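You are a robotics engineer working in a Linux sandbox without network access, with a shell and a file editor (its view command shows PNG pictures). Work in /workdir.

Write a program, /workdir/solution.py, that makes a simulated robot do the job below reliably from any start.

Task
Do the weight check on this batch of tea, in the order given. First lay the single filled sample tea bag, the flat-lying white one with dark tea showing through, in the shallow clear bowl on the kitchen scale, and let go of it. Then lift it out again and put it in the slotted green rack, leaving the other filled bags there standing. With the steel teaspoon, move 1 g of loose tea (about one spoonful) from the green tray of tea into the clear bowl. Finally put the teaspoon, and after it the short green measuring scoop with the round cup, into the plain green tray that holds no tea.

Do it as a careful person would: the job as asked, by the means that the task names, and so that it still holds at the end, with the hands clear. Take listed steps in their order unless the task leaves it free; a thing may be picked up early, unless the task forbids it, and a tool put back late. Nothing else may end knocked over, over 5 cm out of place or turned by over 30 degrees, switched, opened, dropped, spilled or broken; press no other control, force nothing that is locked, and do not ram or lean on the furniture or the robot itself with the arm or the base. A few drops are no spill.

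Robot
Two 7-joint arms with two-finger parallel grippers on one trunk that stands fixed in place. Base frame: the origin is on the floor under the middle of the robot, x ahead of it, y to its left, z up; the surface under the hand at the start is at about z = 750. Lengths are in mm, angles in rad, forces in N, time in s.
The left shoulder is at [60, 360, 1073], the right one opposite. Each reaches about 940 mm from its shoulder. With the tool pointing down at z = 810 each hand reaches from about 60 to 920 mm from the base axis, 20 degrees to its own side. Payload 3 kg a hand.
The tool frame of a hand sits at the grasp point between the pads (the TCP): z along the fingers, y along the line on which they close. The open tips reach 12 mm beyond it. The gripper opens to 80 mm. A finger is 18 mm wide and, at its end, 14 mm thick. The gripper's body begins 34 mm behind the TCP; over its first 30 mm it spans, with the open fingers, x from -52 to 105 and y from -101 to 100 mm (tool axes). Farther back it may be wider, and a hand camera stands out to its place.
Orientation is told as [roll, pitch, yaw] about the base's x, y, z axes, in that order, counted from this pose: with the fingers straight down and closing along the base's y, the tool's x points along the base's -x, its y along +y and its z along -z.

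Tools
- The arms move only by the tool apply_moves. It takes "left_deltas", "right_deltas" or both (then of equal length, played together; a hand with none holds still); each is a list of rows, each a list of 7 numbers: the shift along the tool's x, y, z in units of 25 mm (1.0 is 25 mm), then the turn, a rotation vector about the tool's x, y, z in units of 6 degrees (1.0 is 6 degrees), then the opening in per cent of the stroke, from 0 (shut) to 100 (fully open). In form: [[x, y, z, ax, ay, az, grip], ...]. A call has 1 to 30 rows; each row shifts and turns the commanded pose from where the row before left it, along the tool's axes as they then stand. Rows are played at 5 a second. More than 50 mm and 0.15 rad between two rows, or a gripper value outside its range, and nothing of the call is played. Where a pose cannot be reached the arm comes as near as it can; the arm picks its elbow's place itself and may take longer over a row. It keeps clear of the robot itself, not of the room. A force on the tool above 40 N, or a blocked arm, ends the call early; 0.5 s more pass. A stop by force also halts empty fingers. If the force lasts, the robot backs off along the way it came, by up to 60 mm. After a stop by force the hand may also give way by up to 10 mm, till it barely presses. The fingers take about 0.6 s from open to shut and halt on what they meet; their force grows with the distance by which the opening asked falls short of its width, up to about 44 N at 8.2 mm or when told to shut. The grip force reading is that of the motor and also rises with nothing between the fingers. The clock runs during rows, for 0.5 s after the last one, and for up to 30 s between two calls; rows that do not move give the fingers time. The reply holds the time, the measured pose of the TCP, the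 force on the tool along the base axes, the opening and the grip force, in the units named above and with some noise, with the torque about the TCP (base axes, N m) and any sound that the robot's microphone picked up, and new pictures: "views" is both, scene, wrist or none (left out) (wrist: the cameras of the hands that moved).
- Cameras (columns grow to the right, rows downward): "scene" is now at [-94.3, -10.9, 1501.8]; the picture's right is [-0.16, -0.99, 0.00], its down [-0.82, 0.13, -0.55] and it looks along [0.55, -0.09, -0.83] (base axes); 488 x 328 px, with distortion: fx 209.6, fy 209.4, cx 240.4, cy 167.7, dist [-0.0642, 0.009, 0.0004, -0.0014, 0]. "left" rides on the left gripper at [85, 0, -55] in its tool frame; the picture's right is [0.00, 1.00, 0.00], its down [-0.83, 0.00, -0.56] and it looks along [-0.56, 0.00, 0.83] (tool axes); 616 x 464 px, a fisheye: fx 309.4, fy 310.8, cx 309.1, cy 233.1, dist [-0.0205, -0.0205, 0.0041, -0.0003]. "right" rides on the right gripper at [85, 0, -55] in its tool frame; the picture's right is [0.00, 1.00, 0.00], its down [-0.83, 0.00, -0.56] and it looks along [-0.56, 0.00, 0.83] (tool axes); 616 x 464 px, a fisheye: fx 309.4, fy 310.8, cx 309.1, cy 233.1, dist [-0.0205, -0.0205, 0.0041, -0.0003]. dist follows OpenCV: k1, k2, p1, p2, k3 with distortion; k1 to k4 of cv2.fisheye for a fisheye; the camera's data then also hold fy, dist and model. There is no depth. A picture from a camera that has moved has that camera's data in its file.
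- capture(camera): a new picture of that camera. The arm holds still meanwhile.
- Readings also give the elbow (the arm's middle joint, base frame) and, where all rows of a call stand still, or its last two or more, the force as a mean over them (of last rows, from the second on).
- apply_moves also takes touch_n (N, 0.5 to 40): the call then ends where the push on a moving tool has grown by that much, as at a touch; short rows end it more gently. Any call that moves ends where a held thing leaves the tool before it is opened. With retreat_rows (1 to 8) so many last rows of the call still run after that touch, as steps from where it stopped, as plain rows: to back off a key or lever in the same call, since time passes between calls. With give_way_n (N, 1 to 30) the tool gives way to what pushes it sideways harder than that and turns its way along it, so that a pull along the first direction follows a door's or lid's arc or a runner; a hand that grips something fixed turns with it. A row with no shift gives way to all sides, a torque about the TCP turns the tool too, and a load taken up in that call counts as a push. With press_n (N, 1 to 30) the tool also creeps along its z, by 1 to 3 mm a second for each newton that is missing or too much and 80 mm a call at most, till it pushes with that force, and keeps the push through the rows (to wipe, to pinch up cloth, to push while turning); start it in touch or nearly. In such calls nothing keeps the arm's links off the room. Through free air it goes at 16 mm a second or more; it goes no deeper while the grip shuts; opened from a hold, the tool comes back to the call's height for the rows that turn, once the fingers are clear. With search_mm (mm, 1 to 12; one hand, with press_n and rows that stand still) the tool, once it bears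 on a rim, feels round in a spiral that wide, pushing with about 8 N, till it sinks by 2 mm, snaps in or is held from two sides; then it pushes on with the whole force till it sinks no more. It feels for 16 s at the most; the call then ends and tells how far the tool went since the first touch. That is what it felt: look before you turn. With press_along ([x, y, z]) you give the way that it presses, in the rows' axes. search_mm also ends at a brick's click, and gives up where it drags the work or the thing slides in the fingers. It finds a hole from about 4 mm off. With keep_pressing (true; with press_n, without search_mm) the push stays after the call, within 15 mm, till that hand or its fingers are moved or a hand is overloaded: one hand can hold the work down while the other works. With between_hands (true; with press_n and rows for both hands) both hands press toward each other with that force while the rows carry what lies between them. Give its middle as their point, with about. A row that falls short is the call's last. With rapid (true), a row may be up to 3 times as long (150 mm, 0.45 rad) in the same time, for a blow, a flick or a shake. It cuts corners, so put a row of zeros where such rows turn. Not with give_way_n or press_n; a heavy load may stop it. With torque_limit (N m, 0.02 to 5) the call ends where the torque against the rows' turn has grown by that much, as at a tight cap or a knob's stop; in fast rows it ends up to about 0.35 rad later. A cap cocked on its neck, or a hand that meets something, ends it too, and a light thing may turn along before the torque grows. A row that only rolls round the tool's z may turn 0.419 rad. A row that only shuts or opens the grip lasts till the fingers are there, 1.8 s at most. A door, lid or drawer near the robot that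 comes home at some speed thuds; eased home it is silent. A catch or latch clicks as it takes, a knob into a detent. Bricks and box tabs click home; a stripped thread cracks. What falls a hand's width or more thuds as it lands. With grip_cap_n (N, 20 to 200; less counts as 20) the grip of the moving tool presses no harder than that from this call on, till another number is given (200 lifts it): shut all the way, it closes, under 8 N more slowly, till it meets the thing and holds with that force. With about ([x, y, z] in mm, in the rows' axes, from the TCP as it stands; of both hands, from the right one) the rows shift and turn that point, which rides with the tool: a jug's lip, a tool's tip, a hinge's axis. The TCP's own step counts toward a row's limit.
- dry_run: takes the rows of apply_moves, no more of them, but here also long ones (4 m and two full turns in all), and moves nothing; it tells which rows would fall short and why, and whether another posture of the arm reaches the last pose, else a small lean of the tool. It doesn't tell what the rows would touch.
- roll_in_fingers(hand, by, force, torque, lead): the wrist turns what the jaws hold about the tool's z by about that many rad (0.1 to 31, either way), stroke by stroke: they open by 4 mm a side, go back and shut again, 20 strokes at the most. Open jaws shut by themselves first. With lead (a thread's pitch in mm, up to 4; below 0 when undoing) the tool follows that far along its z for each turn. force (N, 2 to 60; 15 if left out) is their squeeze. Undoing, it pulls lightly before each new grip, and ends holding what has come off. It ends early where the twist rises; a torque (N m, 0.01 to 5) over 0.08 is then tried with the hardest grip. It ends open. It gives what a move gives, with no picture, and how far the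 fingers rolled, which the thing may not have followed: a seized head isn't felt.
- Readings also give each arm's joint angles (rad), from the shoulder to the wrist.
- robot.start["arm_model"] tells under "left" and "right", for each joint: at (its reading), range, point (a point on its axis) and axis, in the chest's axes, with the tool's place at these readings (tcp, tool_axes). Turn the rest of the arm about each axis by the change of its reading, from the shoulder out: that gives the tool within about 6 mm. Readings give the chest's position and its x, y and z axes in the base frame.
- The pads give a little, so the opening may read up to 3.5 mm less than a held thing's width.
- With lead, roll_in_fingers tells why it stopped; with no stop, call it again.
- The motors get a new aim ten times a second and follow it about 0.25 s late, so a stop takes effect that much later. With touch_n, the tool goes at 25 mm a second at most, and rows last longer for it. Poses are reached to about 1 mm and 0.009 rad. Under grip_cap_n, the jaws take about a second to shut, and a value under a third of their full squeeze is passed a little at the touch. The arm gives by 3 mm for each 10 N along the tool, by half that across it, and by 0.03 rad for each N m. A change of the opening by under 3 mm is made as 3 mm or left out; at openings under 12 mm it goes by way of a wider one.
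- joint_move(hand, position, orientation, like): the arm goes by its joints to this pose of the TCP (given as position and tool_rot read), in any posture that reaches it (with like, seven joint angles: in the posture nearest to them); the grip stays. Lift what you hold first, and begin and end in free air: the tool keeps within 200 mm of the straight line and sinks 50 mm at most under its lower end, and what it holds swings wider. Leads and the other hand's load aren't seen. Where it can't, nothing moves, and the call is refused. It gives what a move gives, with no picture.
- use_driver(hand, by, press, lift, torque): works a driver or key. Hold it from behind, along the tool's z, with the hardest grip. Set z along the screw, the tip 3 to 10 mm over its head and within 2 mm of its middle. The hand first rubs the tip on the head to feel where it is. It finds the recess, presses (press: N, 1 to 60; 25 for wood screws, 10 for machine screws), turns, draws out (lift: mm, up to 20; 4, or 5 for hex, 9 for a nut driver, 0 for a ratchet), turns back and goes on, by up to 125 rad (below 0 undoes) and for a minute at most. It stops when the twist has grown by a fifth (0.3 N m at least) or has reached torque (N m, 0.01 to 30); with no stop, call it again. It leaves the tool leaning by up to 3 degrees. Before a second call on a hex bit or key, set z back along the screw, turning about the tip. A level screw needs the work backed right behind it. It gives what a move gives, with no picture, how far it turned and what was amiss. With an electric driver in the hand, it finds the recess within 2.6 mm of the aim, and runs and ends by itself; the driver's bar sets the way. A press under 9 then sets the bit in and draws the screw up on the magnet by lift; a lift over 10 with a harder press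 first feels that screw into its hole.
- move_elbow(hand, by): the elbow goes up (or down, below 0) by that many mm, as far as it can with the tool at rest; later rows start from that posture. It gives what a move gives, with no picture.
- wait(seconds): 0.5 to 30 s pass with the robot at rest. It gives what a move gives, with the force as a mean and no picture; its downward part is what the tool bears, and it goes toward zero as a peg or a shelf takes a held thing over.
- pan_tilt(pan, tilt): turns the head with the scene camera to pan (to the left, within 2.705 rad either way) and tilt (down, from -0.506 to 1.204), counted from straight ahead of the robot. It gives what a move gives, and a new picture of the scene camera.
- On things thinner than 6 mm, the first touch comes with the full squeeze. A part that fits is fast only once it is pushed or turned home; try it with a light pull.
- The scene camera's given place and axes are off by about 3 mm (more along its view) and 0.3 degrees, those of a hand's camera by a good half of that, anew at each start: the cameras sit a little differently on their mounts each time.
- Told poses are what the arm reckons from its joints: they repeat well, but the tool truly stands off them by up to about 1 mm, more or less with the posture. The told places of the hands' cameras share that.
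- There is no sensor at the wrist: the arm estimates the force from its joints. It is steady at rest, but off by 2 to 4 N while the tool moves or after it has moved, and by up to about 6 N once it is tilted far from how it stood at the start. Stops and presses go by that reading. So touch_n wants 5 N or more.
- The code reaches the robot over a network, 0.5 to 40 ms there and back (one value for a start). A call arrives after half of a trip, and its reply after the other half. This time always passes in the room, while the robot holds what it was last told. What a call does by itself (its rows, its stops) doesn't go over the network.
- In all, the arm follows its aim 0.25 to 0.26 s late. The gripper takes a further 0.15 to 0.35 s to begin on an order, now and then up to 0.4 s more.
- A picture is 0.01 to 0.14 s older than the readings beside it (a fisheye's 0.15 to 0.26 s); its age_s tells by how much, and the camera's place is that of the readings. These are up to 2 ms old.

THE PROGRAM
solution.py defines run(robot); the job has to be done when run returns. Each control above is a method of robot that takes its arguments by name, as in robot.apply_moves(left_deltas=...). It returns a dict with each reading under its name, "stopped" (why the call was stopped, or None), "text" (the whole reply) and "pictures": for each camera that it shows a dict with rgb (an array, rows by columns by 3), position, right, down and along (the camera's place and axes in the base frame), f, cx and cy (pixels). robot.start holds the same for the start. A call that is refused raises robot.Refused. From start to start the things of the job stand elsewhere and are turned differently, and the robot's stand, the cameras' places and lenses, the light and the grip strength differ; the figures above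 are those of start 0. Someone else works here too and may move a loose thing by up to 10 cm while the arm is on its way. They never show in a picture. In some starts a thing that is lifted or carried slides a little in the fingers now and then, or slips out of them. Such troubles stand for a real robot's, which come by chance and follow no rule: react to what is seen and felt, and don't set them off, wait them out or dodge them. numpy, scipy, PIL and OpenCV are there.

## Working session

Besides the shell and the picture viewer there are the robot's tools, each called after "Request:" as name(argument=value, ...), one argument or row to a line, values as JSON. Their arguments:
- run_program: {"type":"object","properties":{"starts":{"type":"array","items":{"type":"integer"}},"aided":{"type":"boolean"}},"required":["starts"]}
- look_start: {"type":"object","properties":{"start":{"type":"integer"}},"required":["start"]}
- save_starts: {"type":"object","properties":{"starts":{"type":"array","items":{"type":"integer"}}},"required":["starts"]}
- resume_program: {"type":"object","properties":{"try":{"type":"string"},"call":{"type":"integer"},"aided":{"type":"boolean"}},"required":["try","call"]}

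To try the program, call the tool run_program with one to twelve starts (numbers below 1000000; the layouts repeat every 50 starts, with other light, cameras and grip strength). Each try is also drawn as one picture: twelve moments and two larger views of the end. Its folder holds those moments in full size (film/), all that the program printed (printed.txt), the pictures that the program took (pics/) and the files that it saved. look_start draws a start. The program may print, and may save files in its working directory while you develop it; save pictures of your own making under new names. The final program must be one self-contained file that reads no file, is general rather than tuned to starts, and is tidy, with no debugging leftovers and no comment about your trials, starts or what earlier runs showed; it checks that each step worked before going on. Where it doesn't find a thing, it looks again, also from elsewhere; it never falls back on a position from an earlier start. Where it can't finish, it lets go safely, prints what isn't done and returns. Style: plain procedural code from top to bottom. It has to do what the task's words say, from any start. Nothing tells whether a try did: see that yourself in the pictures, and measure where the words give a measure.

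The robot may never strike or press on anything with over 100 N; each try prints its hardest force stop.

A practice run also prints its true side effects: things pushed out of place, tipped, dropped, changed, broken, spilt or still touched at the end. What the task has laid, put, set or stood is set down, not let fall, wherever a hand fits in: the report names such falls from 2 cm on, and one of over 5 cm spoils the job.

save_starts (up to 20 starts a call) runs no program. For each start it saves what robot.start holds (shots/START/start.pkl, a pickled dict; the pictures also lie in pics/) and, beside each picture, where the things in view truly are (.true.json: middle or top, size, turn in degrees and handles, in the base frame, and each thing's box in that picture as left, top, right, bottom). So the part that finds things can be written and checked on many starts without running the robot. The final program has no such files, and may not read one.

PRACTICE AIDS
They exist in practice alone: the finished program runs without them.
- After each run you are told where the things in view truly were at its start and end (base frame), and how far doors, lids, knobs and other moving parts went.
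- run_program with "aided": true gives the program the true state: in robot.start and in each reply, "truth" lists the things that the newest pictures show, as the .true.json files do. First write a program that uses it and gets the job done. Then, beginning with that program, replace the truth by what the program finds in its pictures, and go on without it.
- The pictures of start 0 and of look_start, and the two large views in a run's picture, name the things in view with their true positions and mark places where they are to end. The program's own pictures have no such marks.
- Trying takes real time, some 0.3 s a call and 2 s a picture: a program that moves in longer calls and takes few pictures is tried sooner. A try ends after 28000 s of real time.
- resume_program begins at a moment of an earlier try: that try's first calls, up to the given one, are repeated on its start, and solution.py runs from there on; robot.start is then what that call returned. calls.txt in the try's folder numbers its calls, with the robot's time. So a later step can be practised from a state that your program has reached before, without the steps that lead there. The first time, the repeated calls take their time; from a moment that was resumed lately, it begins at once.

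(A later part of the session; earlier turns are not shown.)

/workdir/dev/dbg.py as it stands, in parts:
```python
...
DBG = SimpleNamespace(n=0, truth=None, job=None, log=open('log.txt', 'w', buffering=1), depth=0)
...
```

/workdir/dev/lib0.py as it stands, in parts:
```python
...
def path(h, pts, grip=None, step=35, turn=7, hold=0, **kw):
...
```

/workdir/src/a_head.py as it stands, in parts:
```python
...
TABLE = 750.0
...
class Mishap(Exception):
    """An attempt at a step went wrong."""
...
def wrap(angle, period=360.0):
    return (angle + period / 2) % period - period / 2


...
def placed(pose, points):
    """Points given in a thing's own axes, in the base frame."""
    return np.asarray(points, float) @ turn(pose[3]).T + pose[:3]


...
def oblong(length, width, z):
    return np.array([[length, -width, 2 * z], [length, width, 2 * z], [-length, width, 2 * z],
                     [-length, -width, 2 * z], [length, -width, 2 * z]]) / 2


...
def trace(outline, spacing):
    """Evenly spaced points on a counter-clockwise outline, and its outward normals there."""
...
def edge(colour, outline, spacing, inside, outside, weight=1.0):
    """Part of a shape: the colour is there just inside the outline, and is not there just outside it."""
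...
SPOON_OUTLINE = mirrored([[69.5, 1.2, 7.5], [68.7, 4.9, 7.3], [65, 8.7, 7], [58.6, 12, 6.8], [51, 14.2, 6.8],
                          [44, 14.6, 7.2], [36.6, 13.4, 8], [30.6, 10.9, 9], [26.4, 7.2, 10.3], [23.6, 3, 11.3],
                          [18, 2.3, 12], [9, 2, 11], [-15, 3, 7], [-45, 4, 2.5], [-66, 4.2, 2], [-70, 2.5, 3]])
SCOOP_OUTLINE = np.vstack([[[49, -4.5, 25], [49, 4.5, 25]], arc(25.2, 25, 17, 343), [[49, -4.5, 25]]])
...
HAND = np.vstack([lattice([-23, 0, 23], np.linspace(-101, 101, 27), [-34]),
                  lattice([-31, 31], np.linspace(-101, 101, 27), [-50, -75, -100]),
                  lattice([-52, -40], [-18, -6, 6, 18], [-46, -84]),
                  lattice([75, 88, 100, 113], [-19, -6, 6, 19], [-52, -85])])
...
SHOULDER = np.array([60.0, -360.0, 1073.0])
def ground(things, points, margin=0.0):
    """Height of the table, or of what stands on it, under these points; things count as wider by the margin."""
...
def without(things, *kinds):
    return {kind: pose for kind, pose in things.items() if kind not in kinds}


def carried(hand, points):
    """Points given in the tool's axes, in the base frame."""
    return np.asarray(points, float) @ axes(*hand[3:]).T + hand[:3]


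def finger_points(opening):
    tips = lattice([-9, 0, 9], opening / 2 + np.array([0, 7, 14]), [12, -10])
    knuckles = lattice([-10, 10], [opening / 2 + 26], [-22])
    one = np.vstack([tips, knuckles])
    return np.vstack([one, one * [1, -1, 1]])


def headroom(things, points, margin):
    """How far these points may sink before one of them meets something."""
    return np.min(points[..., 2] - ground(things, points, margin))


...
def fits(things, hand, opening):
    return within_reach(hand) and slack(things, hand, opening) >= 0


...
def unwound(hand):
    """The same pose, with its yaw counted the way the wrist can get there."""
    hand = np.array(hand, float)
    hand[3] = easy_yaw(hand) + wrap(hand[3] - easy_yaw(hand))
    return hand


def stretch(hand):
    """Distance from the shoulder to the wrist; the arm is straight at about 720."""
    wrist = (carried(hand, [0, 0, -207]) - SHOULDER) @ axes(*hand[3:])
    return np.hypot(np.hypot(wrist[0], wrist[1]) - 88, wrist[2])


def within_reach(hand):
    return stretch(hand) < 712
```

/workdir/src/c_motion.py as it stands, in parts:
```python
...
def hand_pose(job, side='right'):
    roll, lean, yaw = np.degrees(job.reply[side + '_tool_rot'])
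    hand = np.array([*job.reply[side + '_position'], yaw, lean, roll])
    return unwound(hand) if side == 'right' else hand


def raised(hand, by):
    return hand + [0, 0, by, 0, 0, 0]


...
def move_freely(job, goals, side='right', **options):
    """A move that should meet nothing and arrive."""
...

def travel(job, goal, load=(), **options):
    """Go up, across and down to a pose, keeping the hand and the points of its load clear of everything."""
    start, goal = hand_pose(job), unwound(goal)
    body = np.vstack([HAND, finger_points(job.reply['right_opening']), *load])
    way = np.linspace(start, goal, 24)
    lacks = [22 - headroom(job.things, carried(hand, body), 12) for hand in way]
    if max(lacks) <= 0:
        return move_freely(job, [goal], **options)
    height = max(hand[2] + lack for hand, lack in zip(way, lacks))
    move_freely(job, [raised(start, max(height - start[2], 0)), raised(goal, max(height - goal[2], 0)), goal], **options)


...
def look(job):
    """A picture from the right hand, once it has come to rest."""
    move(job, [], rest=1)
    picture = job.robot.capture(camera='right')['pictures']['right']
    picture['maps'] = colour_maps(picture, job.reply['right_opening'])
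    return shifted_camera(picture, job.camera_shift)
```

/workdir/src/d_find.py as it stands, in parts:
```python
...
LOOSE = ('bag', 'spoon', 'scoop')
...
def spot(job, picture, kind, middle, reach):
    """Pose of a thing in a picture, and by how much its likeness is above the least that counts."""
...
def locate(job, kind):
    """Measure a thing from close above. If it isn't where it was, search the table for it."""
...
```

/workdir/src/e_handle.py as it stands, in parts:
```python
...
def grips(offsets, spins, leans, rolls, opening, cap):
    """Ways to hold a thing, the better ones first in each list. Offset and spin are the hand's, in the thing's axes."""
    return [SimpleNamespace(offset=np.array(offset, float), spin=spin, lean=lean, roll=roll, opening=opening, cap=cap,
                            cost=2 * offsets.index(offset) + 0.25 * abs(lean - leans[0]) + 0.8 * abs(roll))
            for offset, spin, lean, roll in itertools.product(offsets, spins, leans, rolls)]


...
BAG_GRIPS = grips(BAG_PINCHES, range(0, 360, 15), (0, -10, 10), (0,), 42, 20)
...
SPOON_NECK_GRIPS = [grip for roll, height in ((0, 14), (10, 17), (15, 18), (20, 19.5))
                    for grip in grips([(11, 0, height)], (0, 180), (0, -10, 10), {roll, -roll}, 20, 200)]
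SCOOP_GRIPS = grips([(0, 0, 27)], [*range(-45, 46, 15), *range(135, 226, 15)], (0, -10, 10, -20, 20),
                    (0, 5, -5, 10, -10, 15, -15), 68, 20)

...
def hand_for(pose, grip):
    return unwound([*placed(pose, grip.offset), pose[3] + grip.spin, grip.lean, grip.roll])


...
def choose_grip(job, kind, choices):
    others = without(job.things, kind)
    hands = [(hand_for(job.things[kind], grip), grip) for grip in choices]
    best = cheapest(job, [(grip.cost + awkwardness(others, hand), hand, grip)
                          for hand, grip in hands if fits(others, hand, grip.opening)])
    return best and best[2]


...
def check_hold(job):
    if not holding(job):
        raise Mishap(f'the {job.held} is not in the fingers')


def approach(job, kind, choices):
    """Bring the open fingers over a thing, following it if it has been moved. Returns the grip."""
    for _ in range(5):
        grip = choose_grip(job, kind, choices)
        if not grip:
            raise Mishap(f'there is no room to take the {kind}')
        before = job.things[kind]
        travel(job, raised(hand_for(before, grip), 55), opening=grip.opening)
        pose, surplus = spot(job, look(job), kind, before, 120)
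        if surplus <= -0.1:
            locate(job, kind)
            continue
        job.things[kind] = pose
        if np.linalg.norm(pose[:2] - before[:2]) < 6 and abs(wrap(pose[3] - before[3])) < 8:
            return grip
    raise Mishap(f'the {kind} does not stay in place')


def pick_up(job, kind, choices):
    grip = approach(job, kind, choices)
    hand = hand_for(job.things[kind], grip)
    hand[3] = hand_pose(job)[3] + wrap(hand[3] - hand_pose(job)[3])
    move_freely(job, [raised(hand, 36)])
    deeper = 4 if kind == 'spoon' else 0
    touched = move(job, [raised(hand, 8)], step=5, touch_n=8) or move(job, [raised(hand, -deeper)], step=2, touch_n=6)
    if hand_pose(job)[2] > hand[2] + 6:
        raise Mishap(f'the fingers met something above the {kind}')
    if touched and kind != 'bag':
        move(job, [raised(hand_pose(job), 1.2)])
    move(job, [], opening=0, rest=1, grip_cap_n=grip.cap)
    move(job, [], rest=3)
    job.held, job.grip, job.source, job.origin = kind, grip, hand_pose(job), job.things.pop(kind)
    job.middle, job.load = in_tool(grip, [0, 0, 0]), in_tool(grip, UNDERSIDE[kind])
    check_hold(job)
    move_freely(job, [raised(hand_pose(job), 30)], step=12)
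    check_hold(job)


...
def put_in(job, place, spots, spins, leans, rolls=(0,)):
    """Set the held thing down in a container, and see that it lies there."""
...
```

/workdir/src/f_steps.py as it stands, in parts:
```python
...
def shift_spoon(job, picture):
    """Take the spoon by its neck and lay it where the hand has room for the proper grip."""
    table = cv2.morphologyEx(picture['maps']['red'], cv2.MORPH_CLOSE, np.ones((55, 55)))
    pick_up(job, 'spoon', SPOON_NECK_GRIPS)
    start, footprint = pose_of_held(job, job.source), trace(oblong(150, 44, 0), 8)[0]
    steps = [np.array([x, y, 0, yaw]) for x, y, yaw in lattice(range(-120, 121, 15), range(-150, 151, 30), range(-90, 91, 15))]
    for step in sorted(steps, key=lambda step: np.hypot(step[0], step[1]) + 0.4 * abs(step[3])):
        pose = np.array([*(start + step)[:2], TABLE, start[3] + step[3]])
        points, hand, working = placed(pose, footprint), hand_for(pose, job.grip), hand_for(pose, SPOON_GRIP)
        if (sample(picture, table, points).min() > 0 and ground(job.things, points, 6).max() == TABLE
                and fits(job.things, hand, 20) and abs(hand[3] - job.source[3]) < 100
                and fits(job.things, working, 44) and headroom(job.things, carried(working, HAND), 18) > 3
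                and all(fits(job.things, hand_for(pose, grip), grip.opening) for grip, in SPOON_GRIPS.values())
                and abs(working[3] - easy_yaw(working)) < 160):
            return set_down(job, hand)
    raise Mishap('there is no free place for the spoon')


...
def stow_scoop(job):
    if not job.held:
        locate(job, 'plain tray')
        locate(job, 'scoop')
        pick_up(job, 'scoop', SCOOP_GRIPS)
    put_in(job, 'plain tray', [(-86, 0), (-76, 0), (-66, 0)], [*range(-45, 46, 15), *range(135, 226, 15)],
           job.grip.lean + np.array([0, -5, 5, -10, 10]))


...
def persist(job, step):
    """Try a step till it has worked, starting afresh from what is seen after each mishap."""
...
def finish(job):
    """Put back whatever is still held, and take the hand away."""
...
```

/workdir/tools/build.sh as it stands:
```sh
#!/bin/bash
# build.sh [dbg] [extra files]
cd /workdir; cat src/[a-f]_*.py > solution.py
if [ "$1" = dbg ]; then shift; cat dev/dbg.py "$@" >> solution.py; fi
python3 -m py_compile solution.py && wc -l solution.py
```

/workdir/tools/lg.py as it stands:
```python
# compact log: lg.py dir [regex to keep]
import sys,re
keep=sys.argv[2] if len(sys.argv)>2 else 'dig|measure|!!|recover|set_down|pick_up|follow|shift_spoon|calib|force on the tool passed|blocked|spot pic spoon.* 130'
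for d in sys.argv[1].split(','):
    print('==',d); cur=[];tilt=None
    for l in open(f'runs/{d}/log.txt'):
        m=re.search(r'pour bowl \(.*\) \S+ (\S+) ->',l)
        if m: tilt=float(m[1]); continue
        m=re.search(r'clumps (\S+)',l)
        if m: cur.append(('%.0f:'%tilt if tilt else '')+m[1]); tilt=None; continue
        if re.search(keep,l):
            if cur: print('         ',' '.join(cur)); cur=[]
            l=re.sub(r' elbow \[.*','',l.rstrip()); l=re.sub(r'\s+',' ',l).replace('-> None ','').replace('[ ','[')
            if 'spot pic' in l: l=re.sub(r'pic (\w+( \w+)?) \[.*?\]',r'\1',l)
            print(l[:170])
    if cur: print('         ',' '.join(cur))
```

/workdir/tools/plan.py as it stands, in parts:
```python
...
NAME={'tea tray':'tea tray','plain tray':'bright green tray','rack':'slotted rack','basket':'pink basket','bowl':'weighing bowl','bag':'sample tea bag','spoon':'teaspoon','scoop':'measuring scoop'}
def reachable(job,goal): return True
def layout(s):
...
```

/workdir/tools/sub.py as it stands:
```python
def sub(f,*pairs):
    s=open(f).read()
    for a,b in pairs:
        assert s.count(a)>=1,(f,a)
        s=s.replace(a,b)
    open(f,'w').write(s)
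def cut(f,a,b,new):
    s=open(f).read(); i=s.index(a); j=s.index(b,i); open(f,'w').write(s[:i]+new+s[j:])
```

```bash
cd /workdir
python3 - <<'E'
import sys; sys.path.insert(0,'tools')
from sub import *
cut('src/e_handle.py','def approach(','def pick_up(','''def approach(job, kind, choices):
    """Bring the open fingers over a thing and see that it is still there; follow it if it isn't. Returns the grip."""
    unmoved = False
    for _ in range(5):
        grip = choose_grip(job, kind, choices)
        if not grip:
            raise Mishap(f'there is no room to take the {kind}')
        before = job.things[kind]
        travel(job, raised(hand_for(before, grip), 55), opening=grip.opening)
        pose, surplus = spot(job, look(job), kind, before, 120)
        if surplus > -0.1 and agree(pose, before):
            job.things[kind] = before + [*(pose - before)[:3] / 2, wrap(pose[3] - before[3]) / 2]
            return grip
        if unmoved:
            return grip
        if surplus > 0:
            job.things[kind] = pose
        locate(job, kind)
        unmoved = agree(job.things[kind], before)
    raise Mishap(f'the {kind} does not stay in place')


''')
sub('src/e_handle.py',('def approach(','''def agree(pose, other):
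    return np.linalg.norm(pose[:2] - other[:2]) < 12 and abs(wrap(pose[3] - other[3])) < 10


def approach('''),
("move_freely(job, [raised(hand_pose(job), 30)], step=12)\n    check_hold(job)","move_freely(job, [raised(hand_pose(job), 60)], step=12)\n    check_hold(job)"))
cut('src/c_motion.py','def travel(','def reachable(','''def drawn_in(hand):
    """The pose, shifted toward the shoulder if it is out of reach."""
    toward = (SHOULDER - hand[:3]) * [1, 1, 0]
    return hand if within_reach(hand) else hand + [*toward / np.linalg.norm(toward) * (stretch(hand) - 700), 0, 0, 0]


def travel(job, goal, load=(), **options):
    """Go up, across and down to a pose, keeping the hand and the points of its load clear of everything."""
    start, goal = hand_pose(job), unwound(goal)
    body = np.vstack([HAND, finger_points(job.reply['right_opening']), *load])
    way = np.linspace(start, goal, 25)
    detour = [drawn_in(hand) for hand in way[4:-1:4] if not within_reach(hand)]
    lacks = [(hand[2], 22 - headroom(job.things, carried(hand, body), 12)) for hand in [*way, *detour]]
    if max(lack for _, lack in lacks) <= 0:
        return move_freely(job, [*detour, goal], **options)
    height = max(z + lack for z, lack in lacks)
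    move_freely(job, [raised(hand, max(height - hand[2], 0)) for hand in (start, *detour, goal)] + [goal], **options)


''')
sub('src/f_steps.py',("""    for step in sorted(steps, key=lambda step: np.hypot(step[0], step[1]) + 0.4 * abs(step[3])):
        pose = np.array([*(start + step)[:2], TABLE, start[3] + step[3]])
""","""    poses = [np.array([*(start + step)[:2], TABLE, start[3] + step[3]]) for step in steps]
    for pose in sorted(poses, key=lambda pose: np.linalg.norm((pose - start) * [1, 1, 0, 0.4]) - 2 * placed(pose, [30, 0, 0])[0]):
"""),
('''"""Take the spoon by its neck and lay it where the hand has room for the proper grip."""''',
'''"""Take the spoon by its neck and lay it where there is room for the proper grip, its bowl far from the table's edge."""'''))
E
cat tools/plan.py | head -50
```

```text
# offline: planner feasibility on the 20 known layouts
import json,glob,sys,time
exec(''.join(open(f).read() for f in sorted(glob.glob('src/[a-f]_*.py'))))
np.set_printoptions(precision=0,suppress=True,linewidth=200)
NAME={'tea tray':'tea tray','plain tray':'bright green tray','rack':'slotted rack','basket':'pink basket','bowl':'weighing bowl','bag':'sample tea bag','spoon':'teaspoon','scoop':'measuring scoop'}
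def reachable(job,goal): return True
def layout(s):
    d={}
    for f in glob.glob(f'shots/{s}/pics/*.true.json'):
        for t in json.load(open(f))['things']: d.setdefault(t['name'],t)
    th={}
    for k,n in NAME.items():
        if n not in d: continue
        t=d[n]; c=np.array([*t['centre'][:2],750,t['yaw']],float)
        if k in CONTAINERS: c[3]+=90
        if k=='bag': c[3]-=90
        if k=='rack': c[0]-=163
        if k=='scoop': c[:3]=placed(c,[-11.7,0,0])
        th[k]=c
    if 'basket' not in th: th['basket']=th['tea tray']*[1,1,1,0]+[-55,-332,0,-1]
    return th
def G(g): return g and '%s s%d l%d r%d'%(g.offset[:2],g.spin,g.lean,g.roll)
def hold(job,k,g):
    job.held,job.grip=k,g; job.load=in_tool(g,UNDERSIDE[k]); del job.things[k]
def drop(job,*a):
    try: h=choose_drop(job,*a)
    except Mishap as e: print('   !!',e); return None
    job.things[job.held]=pose_of_held(job,h); return h
if __name__=='__main__':
  for s in range(20):
    t0=time.time(); job=SimpleNamespace(things=layout(s),held=None)
    g=choose_grip(job,'bag',BAG_GRIPS); hold(job,'bag',g); h1=drop(job,'bowl',[(0,0)],range(-45,136,15),(g.lean,),(0,))
    g2=choose_grip(job,'bag',BAG_GRIPS_FOR_RACK); hp=hand_for(job.things['bag'],g2); hold(job,'bag',g2); h2=drop(job,'rack',[(0, -45), (0, -57), (0, -20)], (0,), (-10, -14, -18), (0, 5, 10,-5,-10))
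    if s<4: print(s,'bag',G(g),h1,G(g2),hp,h2,stretch(h2))
    g=choose_grip(job,'spoon',SPOON_GRIP); n=None if g else choose_grip(job,'spoon',SPOON_NECK_GRIPS)
    w=hand_for(job.things['spoon'],SPOON_GRIP[0]); tw=w[3]-easy_yaw(w)
    hold(job,'spoon',SPOON_GRIP[0]); h3=drop(job,'plain tray',[(x,-28) for x in range(30,-41,-10)],(180,),np.arange(-16,21,2),(0,))
    c=choose_grip(job,'scoop',SCOOP_GRIPS); h4=None
    if c: hold(job,'scoop',c); h4=drop(job,'plain tray',[(-86, 0), (-76, 0), (-66, 0)], [*range(-45, 46, 15), *range(135, 226, 15)],c.lean+np.array([0,-5,5,-10,10]),(0,))
    o=np.r_[job.things['plain tray'][:2],0,0,0,0]
    print(s,'spoon',bool(g),'twist %d'%tw,G(n),h3 if h3 is None else h3-o,'scoop',G(c),h4 if h4 is None else h4-o,'%.0fs'%(time.time()-t0))
```

```bash
cd /workdir; cat > tools/mc.py <<'E'
import sys; sys.path.insert(0,'tools')
from plan import *
import plan
base=layout(0)
if sys.argv[1]=='list':
    for s in range(20):
        t=layout(s); o=t['bowl']-base['bowl']
        print(s,o[:2],'spoon',(t['spoon']-o)[[0,1,3]],'scoop',(t['scoop']-o)[[0,1,3]],'bag',(t['bag']-o)[[0,1,3]])
    sys.exit()
kind=sys.argv[1]; s=int(sys.argv[2]); t=layout(s); o=t['bowl']-base['bowl']; rng=np.random.default_rng(0)
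G={'scoop':SCOOP_GRIPS,'spoon':SPOON_NECK_GRIPS,'bag':BAG_GRIPS}[kind]
others=without(t,*LOOSE); print(o[:2])
for x in range(600,450,-20):
    row=''
    for y in range(160,-580,-20):
        n=ok=0
        for yaw in range(0,180 if kind!='bag' else 360,30 if kind!='bag' else 60):
            pose=np.array([x+o[0],y+o[1],750,yaw+rng.choice([0,180])])
            body={'scoop':SCOOP_OUTLINE[::3],'spoon':SPOON_OUTLINE,'bag':trace(oblong(100,72,0),10)[0]}[kind]
            if ground(others,placed(pose,body)).max()>750: continue
            n+=1; ok+=any(fits(others,hand_for(pose,g),g.opening) for g in sorted(G,key=lambda g:g.cost))
        row+=' ' if n==0 else '.' if ok==n else str(n-ok)
    print(x,row)
E
python3 tools/mc.py list; time python3 tools/mc.py scoop 12
```

```text
0 [0. 0.] spoon [ 469. -115.  -93.] scoop [ 496. -249.  167.] bag [ 540.  117. -180.]
1 [50.  0.] spoon [502. -93. -29.] scoop [ 481. -206.  -22.] bag [ 540.  117. -180.]
2 [ 50. -50.] spoon [501. -45. 163.] scoop [ 483. -296.  128.] bag [ 540.  117. -180.]
3 [-50. -50.] spoon [482. -19. 101.] scoop [ 511. -282.   92.] bag [ 540.  117. -180.]
4 [   0. -100.] spoon [505. -15.   3.] scoop [ 470. -267.   37.] bag [ 540.  117. -180.]
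5 [  50. -100.] spoon [502. -53. 122.] scoop [ 480. -336. -120.] bag [ 540.  117. -180.]
6 [  0. -50.] spoon [469. -22.  98.] scoop [ 480. -214. -108.] bag [ 540.  117. -180.]
7 [-50. -50.] spoon [554.  -3.  88.] scoop [ 497. -296.   69.] bag [ 540.  117. -180.]
8 [  0. -50.] spoon [ 510. -193.   92.] scoop [ 487. -325.  -99.] bag [ 540.  117. -180.]
9 [  0. -50.] spoon [465.  -5. -98.] scoop [ 478. -182.  -68.] bag [ 540.  117. -180.]
10 [-50.   0.] spoon [472. -78. -85.] scoop [ 491. -353. -152.] bag [ 540.  117. -180.]
11 [-50. -50.] spoon [504.  -8. -48.] scoop [ 500. -241. -103.] bag [ 540.  117. -180.]
12 [ 50. -50.] spoon [532. -62. -76.] scoop [ 493. -440.  101.] bag [ 540.  117. -180.]
13 [ 50. -50.] spoon [ 472. -107.  -83.] scoop [ 487. -349.   89.] bag [ 540.  117. -180.]
14 [-50.   0.] spoon [500. -13. 143.] scoop [ 508. -211.  175.] bag [ 540.  117. -180.]
15 [   0. -100.] spoon [ 486. -120.   58.] scoop [ 470. -301.  -48.] bag [ 540.  117. -180.]
16 [-50. -50.] spoon [ 494.  -83. -173.] scoop [ 500. -270.  -90.] bag [ 540.  117. -180.]
17 [0. 0.] spoon [ 505. -158.   86.] scoop [ 471. -441.  -51.] bag [ 540.  117. -180.]
18 [ -50. -100.] spoon [ 493. -177. -104.] scoop [ 484. -411.  -66.] bag [ 540.  117. -180.]
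19 [  50. -100.] spoon [493. -62.   4.] scoop [ 478. -234.  109.] bag [ 540.  117. -180.]
[ 50. -50.]
600                                   1..
580          .2111121                 1..
560   22111..........1                ...
540   ..................1113         ....
520   ........................       ....
500  ..........................1111......
480 .....................................
460 .....................................
real	0m18.145s
user	0m18.249s
sys	0m0.052s
```

```bash
cd /workdir; python3 - <<'E'
import sys; sys.path.insert(0,'tools')
from sub import *
sub('src/e_handle.py',("""SCOOP_GRIPS = grips([(0, 0, 27)], [*range(-45, 46, 15), *range(135, 226, 15)], (0, -10, 10, -20, 20),
                    (0, 5, -5, 10, -10, 15, -15), 68, 20)""","""SCOOP_SPINS = [half + spin for half in (0, 180) for spin in range(-54, 55, 18)]
SCOOP_GRIPS = grips([(0, 0, 27)], SCOOP_SPINS, (0, -10, 10, -20, 20), (0, 5, -5, 10, -10, 15, -15), 68, 20)"""))
sub('src/f_steps.py',("""    put_in(job, 'plain tray', [(-86, 0), (-76, 0), (-66, 0)], [*range(-45, 46, 15), *range(135, 226, 15)],
           job.grip.lean + np.array([0, -5, 5, -10, 10]))""","""    put_in(job, 'plain tray', [(-86, 0), (-76, 0), (-66, 0)], SCOOP_SPINS, job.grip.lean + np.array([0, -5, 5, -10, 10]))"""))
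E
python3 tools/mc.py scoop 12
cat > dev/t1.py <<'E'

def run(robot):
    job = SimpleNamespace(robot=robot, reply=robot.start, opening={'left': 80, 'right': 80}, camera_shift=np.zeros(3), things={}, held=None, digs=0, laden=False)
    DBG.job = job
    steps = [take_stock, stow_scoop]
    while steps and persist(job, steps[0]): steps.pop(0)
    finish(job); print('left', len(steps))
E
tools/build.sh dbg dev/t1.py
```

```text
[ 50. -50.]
600                                   ...
580          .1111112                 ...
560   211.............                ...
540   ...................1.2         ....
520   ........................       ....
500  ....................................
480 .....................................
460 .....................................
1080 solution.py
```

Request:
run_program(
  starts=[12,5,18],
  aided=true,
)

```text
start 12: the program ran to its end; ended at 99 s after 50 calls; force stops 0; side effects: none; picture: runs/018_start12/film.png
truly, at the start (base frame, mm): sample tea bag middle [590.0, 67.0, 757.0], turned -90.0 degrees; weighing bowl middle [729.0, -314.0, 801.0], turned -90.0 degrees; slotted rack middle [801.0, 265.0, 781.0], turned -90.0 degrees; teaspoon middle [582.0, -112.0, 757.0], turned -76.0 degrees; tea tray middle [802.0, -130.0, 780.0], turned -88.0 degrees; bright green tray middle [791.0, 36.0, 780.0], turned -87.0 degrees; measuring scoop middle [541.0, -479.0, 763.0], turned 101.0 degrees; tare button middle [639.0, -301.0, 772.0], slid to -0.0 (shut 0.0, open 2.0); power button middle [645.0, -281.0, 772.0], slid to -0.0 (shut 0.0, open 2.0); filled tea bag middle [703.0, 173.0, 825.0], turned -89.0 degrees; filled tea bag middle [723.0, 174.0, 825.0], turned -90.0 degrees; filled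 tea bag middle [710.0, 250.0, 825.0], turned -89.0 degrees; filled tea bag middle [740.0, 173.0, 824.0], turned -89.0 degrees; filled tea bag middle [727.0, 249.0, 826.0], turned -91.0 degrees; filled tea bag middle [757.0, 172.0, 826.0], turned -90.0 degrees; empty tea bag middle [676.0, -452.0, 756.0]
truly, at the end (base frame, mm): sample tea bag middle [590.0, 67.0, 757.0], turned -90.0 degrees; weighing bowl middle [729.0, -314.0, 801.0], turned -90.0 degrees; slotted rack middle [801.0, 265.0, 781.0], turned -90.0 degrees; teaspoon middle [582.0, -112.0, 757.0], turned -76.0 degrees; tea tray middle [802.0, -130.0, 780.0], turned -88.0 degrees; bright green tray middle [791.0, 36.0, 780.0], turned -87.0 degrees; measuring scoop middle [706.0, 36.0, 767.0], turned 161.0 degrees; tare button middle [639.0, -301.0, 772.0], slid to -0.0 (shut 0.0, open 2.0); power button middle [645.0, -281.0, 772.0], slid to -0.0 (shut 0.0, open 2.0); kitchen scale middle [706.0, -308.0, 766.0], turned -105.0 degrees; empty tea bag middle [676.0, -452.0, 756.0]; empty tea bag middle [677.0, -456.0, 758.0]; empty tea bag middle [687.0, -466.0, 757.0]; pink basket middle [747.0, -462.0, 786.0], turned -91.0 degrees; empty tea bag middle [766.0, -465.0, 797.0]; bag bundle middle [795.0, -464.0, 798.0], turned -91.0 degrees
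truly, parts that move: tare button slides from 0 (shut) to 2 (open) mm: -0 at the start, -0 to -0 on the way, -0 at the end; power button slides from 0 (shut) to 2 (open) mm: -0 at the start, -0 to -0 on the way, -0 at the end
left 0

start 5: the program ran to its end; ended at 96 s after 50 calls; force stops 0; side effects: none; picture: runs/018_start5/film.png
truly, at the start (base frame, mm): sample tea bag middle [590.0, 17.0, 757.0], turned -90.0 degrees; weighing bowl middle [729.0, -364.0, 801.0], turned -90.0 degrees; slotted rack middle [801.0, 215.0, 781.0], turned -90.0 degrees; teaspoon middle [552.0, -153.0, 757.0], turned 122.0 degrees; tea tray middle [802.0, -180.0, 780.0], turned -88.0 degrees; bright green tray middle [791.0, -14.0, 780.0], turned -87.0 degrees; measuring scoop middle [524.0, -446.0, 763.0], turned -120.0 degrees; filled tea bag middle [703.0, 123.0, 825.0], turned -89.0 degrees; filled tea bag middle [723.0, 124.0, 825.0], turned -90.0 degrees; filled tea bag middle [740.0, 123.0, 824.0], turned -89.0 degrees; filled tea bag middle [710.0, 200.0, 825.0], turned -89.0 degrees; filled tea bag middle [757.0, 122.0, 826.0], turned -90.0 degrees; filled tea bag middle [727.0, 199.0, 826.0], turned -91.0 degrees; filled tea bag middle [747.0, 199.0, 824.0], turned -89.0 degrees; filled tea bag middle [778.0, 123.0, 825.0], turned -91.0 degrees; filled tea bag middle [765.0, 197.0, 825.0], turned -89.0 degrees
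truly, at the end (base frame, mm): sample tea bag middle [590.0, 17.0, 757.0], turned -90.0 degrees; weighing bowl middle [729.0, -364.0, 801.0], turned -90.0 degrees; slotted rack middle [801.0, 215.0, 781.0], turned -90.0 degrees; teaspoon middle [552.0, -153.0, 757.0], turned 122.0 degrees; tea tray middle [802.0, -180.0, 780.0], turned -88.0 degrees; bright green tray middle [791.0, -14.0, 780.0], turned -87.0 degrees; measuring scoop middle [705.0, -30.0, 767.0], turned -90.0 degrees; tare button middle [639.0, -351.0, 772.0], slid to -0.0 (shut 0.0, open 2.0); power button middle [645.0, -331.0, 772.0], slid to -0.0 (shut 0.0, open 2.0); kitchen scale middle [706.0, -358.0, 766.0], turned -105.0 degrees; empty tea bag middle [676.0, -502.0, 756.0]; empty tea bag middle [677.0, -506.0, 758.0]; empty tea bag middle [687.0, -516.0, 757.0]; pink basket middle [747.0, -512.0, 786.0], turned -91.0 degrees; empty tea bag middle [766.0, -515.0, 797.0]
truly, parts that move: tare button slides from 0 (shut) to 2 (open) mm: -0 at the start, -0 to -0 on the way, -0 at the end; power button slides from 0 (shut) to 2 (open) mm: -0 at the start, -0 to -0 on the way, -0 at the end
left 0

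start 18: the program ran to its end; ended at 96 s after 50 calls; force stops 0; side effects: none; picture: runs/018_start18/film.png
truly, at the start (base frame, mm): sample tea bag middle [490.0, 17.0, 757.0], turned -90.0 degrees; weighing bowl middle [629.0, -364.0, 801.0], turned -90.0 degrees; slotted rack middle [701.0, 215.0, 781.0], turned -90.0 degrees; teaspoon middle [443.0, -277.0, 757.0], turned -104.0 degrees; tea tray middle [702.0, -180.0, 780.0], turned -88.0 degrees; bright green tray middle [691.0, -14.0, 780.0], turned -87.0 degrees; measuring scoop middle [439.0, -522.0, 763.0], turned -66.0 degrees; filled tea bag middle [603.0, 123.0, 825.0], turned -89.0 degrees; filled tea bag middle [623.0, 124.0, 825.0], turned -90.0 degrees; tare button middle [539.0, -351.0, 772.0], slid to -0.0 (shut 0.0, open 2.0); power button middle [545.0, -331.0, 772.0], slid to -0.0 (shut 0.0, open 2.0); filled tea bag middle [640.0, 123.0, 824.0], turned -89.0 degrees; filled tea bag middle [610.0, 200.0, 825.0], turned -89.0 degrees; kitchen scale middle [606.0, -358.0, 766.0], turned -105.0 degrees; filled tea bag middle [657.0, 122.0, 826.0], turned -90.0 degrees; filled tea bag middle [627.0, 199.0, 826.0], turned -91.0 degrees
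truly, at the end (base frame, mm): sample tea bag middle [490.0, 17.0, 757.0], turned -90.0 degrees; weighing bowl middle [629.0, -364.0, 801.0], turned -90.0 degrees; slotted rack middle [701.0, 215.0, 781.0], turned -90.0 degrees; teaspoon middle [443.0, -277.0, 757.0], turned -104.0 degrees; tea tray middle [702.0, -180.0, 780.0], turned -88.0 degrees; bright green tray middle [691.0, -14.0, 780.0], turned -87.0 degrees; measuring scoop middle [617.0, -20.0, 767.0], turned -10.0 degrees; power button middle [545.0, -331.0, 772.0], slid to -0.0 (shut 0.0, open 2.0); tare button middle [539.0, -351.0, 772.0], slid to -0.0 (shut 0.0, open 2.0); kitchen scale middle [606.0, -358.0, 766.0], turned -105.0 degrees; empty tea bag middle [577.0, -506.0, 758.0]; empty tea bag middle [587.0, -516.0, 757.0]; empty tea bag middle [666.0, -515.0, 797.0]; pink basket middle [647.0, -512.0, 786.0], turned -91.0 degrees; bag bundle middle [695.0, -514.0, 798.0], turned -91.0 degrees; filled tea bag middle [617.0, 274.0, 826.0], turned -89.0 degrees
truly, parts that move: tare button slides from 0 (shut) to 2 (open) mm: -0 at the start, -0 to -0 on the way, -0 at the end; power button slides from 0 (shut) to 2 (open) mm: -0 at the start, -0 to -0 on the way, -0 at the end
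left 0
```

```bash
cd /workdir; python3 tools/lg.py 018_start12,018_start5,018_start18 'approach|pick_up|set_down|!!|move|130'; tools/build.sh dbg
```

```text
== 018_start12
 60.2 spot plain tray 130 -> ([790.5 36.7 750. 2.9] 0.21) p8 err [-0.5 0.7 -0.1] tilt 0
 65.4 spot scoop 130 -> ([542.9 -492.4 750. 101. ] 0.25) p9 err [-0.4 -1.9 0. ] tilt 0
 69.7 approach scoop .. -> grip([0. 0. 27.] spin 234 lean -20 roll 15) hand [543.2 -491.6 831.8 -24.9 -19.9 15. ] open 68.0 f 0
 78.8 pick_up scoop .. hand [540.8 -492.1 837. -24.1 -20. 14.9] open 47.5 f 22
 88.6 move [array([714.3, 41. , 783.9, 38.9, -10. , 0. ])] -> stopped in row 6 (right hand): the force on the tool changed by as muc hand [714.5 40.8 783.8 38.8 -9.9 0.1]
 91.2 set_down [714.3 41. 783.9 38.9 -10. 0. ] hand [714.1 40.4 828.4 38.8 -9.9 0.1] open 59.4 f 0
 94.3 spot scoop 130 -> ([716.2 32. 753. 0. ] 0.23) p12 err [-0.8 -0.2 -161. ] tilt 0
== 018_start5
 61.4 spot plain tray 130 -> ([790.3 -14.5 750. 3. ] 0.19) p8 err [-0.7 -0.5 0. ] tilt 0
 66.0 spot scoop 130 -> ([530. -437. 750. -120.5] 0.25) p9 err [0.2 -1.2 -0.5] tilt 0
 69.3 approach scoop .. -> grip([0. 0. 27.] spin 126 lean -10 roll 0) hand [530.9 -437.4 832.2 5.4 -9.9 -0.2] open 68.0 f 0
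 78.0 pick_up scoop .. hand [527.5 -436.3 836.6 5.9 -9.8 -0.2] open 49.1 f 18
 89.2 set_down [706.3 -17.5 782.1 39. -5. 0. ] hand [705.8 -17.4 826.7 39.2 -5. 0.1] open 59.1 f 0
 92.3 spot scoop 130 -> ([702.8 -19.8 753. 0. ] 0.33) p12 err [-2.2 -1.5 90. ] tilt 0
== 018_start18
 59.7 spot plain tray 130 -> ([690.1 -13.2 750. 3.2] 0.18) p8 err [-0.9 0.8 0.2] tilt 0
 64.7 spot scoop 130 -> ([433. -511.2 750. -66.9] 0.25) p9 err [-1.3 0.1 -0.9] tilt 0
 68.5 approach scoop .. -> grip([0. 0. 27.] spin 54 lean -20 roll 0) hand [433.2 -512.1 832.6 -12.8 -19.6 -0.3] open 68.0 f 0
 77.5 pick_up scoop .. hand [431.5 -510.6 837.2 -13.6 -19.8 0. ] open 49.4 f 17
 89.0 set_down [607.9 -15. 783.5 39.2 -10. 0. ] hand [607.6 -15.3 828.5 39.2 -9.8 0.1] open 59.4 f 0
 92.3 spot scoop 130 -> ([603.9 -18.5 753. 0. ] 0.35) p12 err [-1.6 -0.5 10. ] tilt 0
1073 solution.py
```

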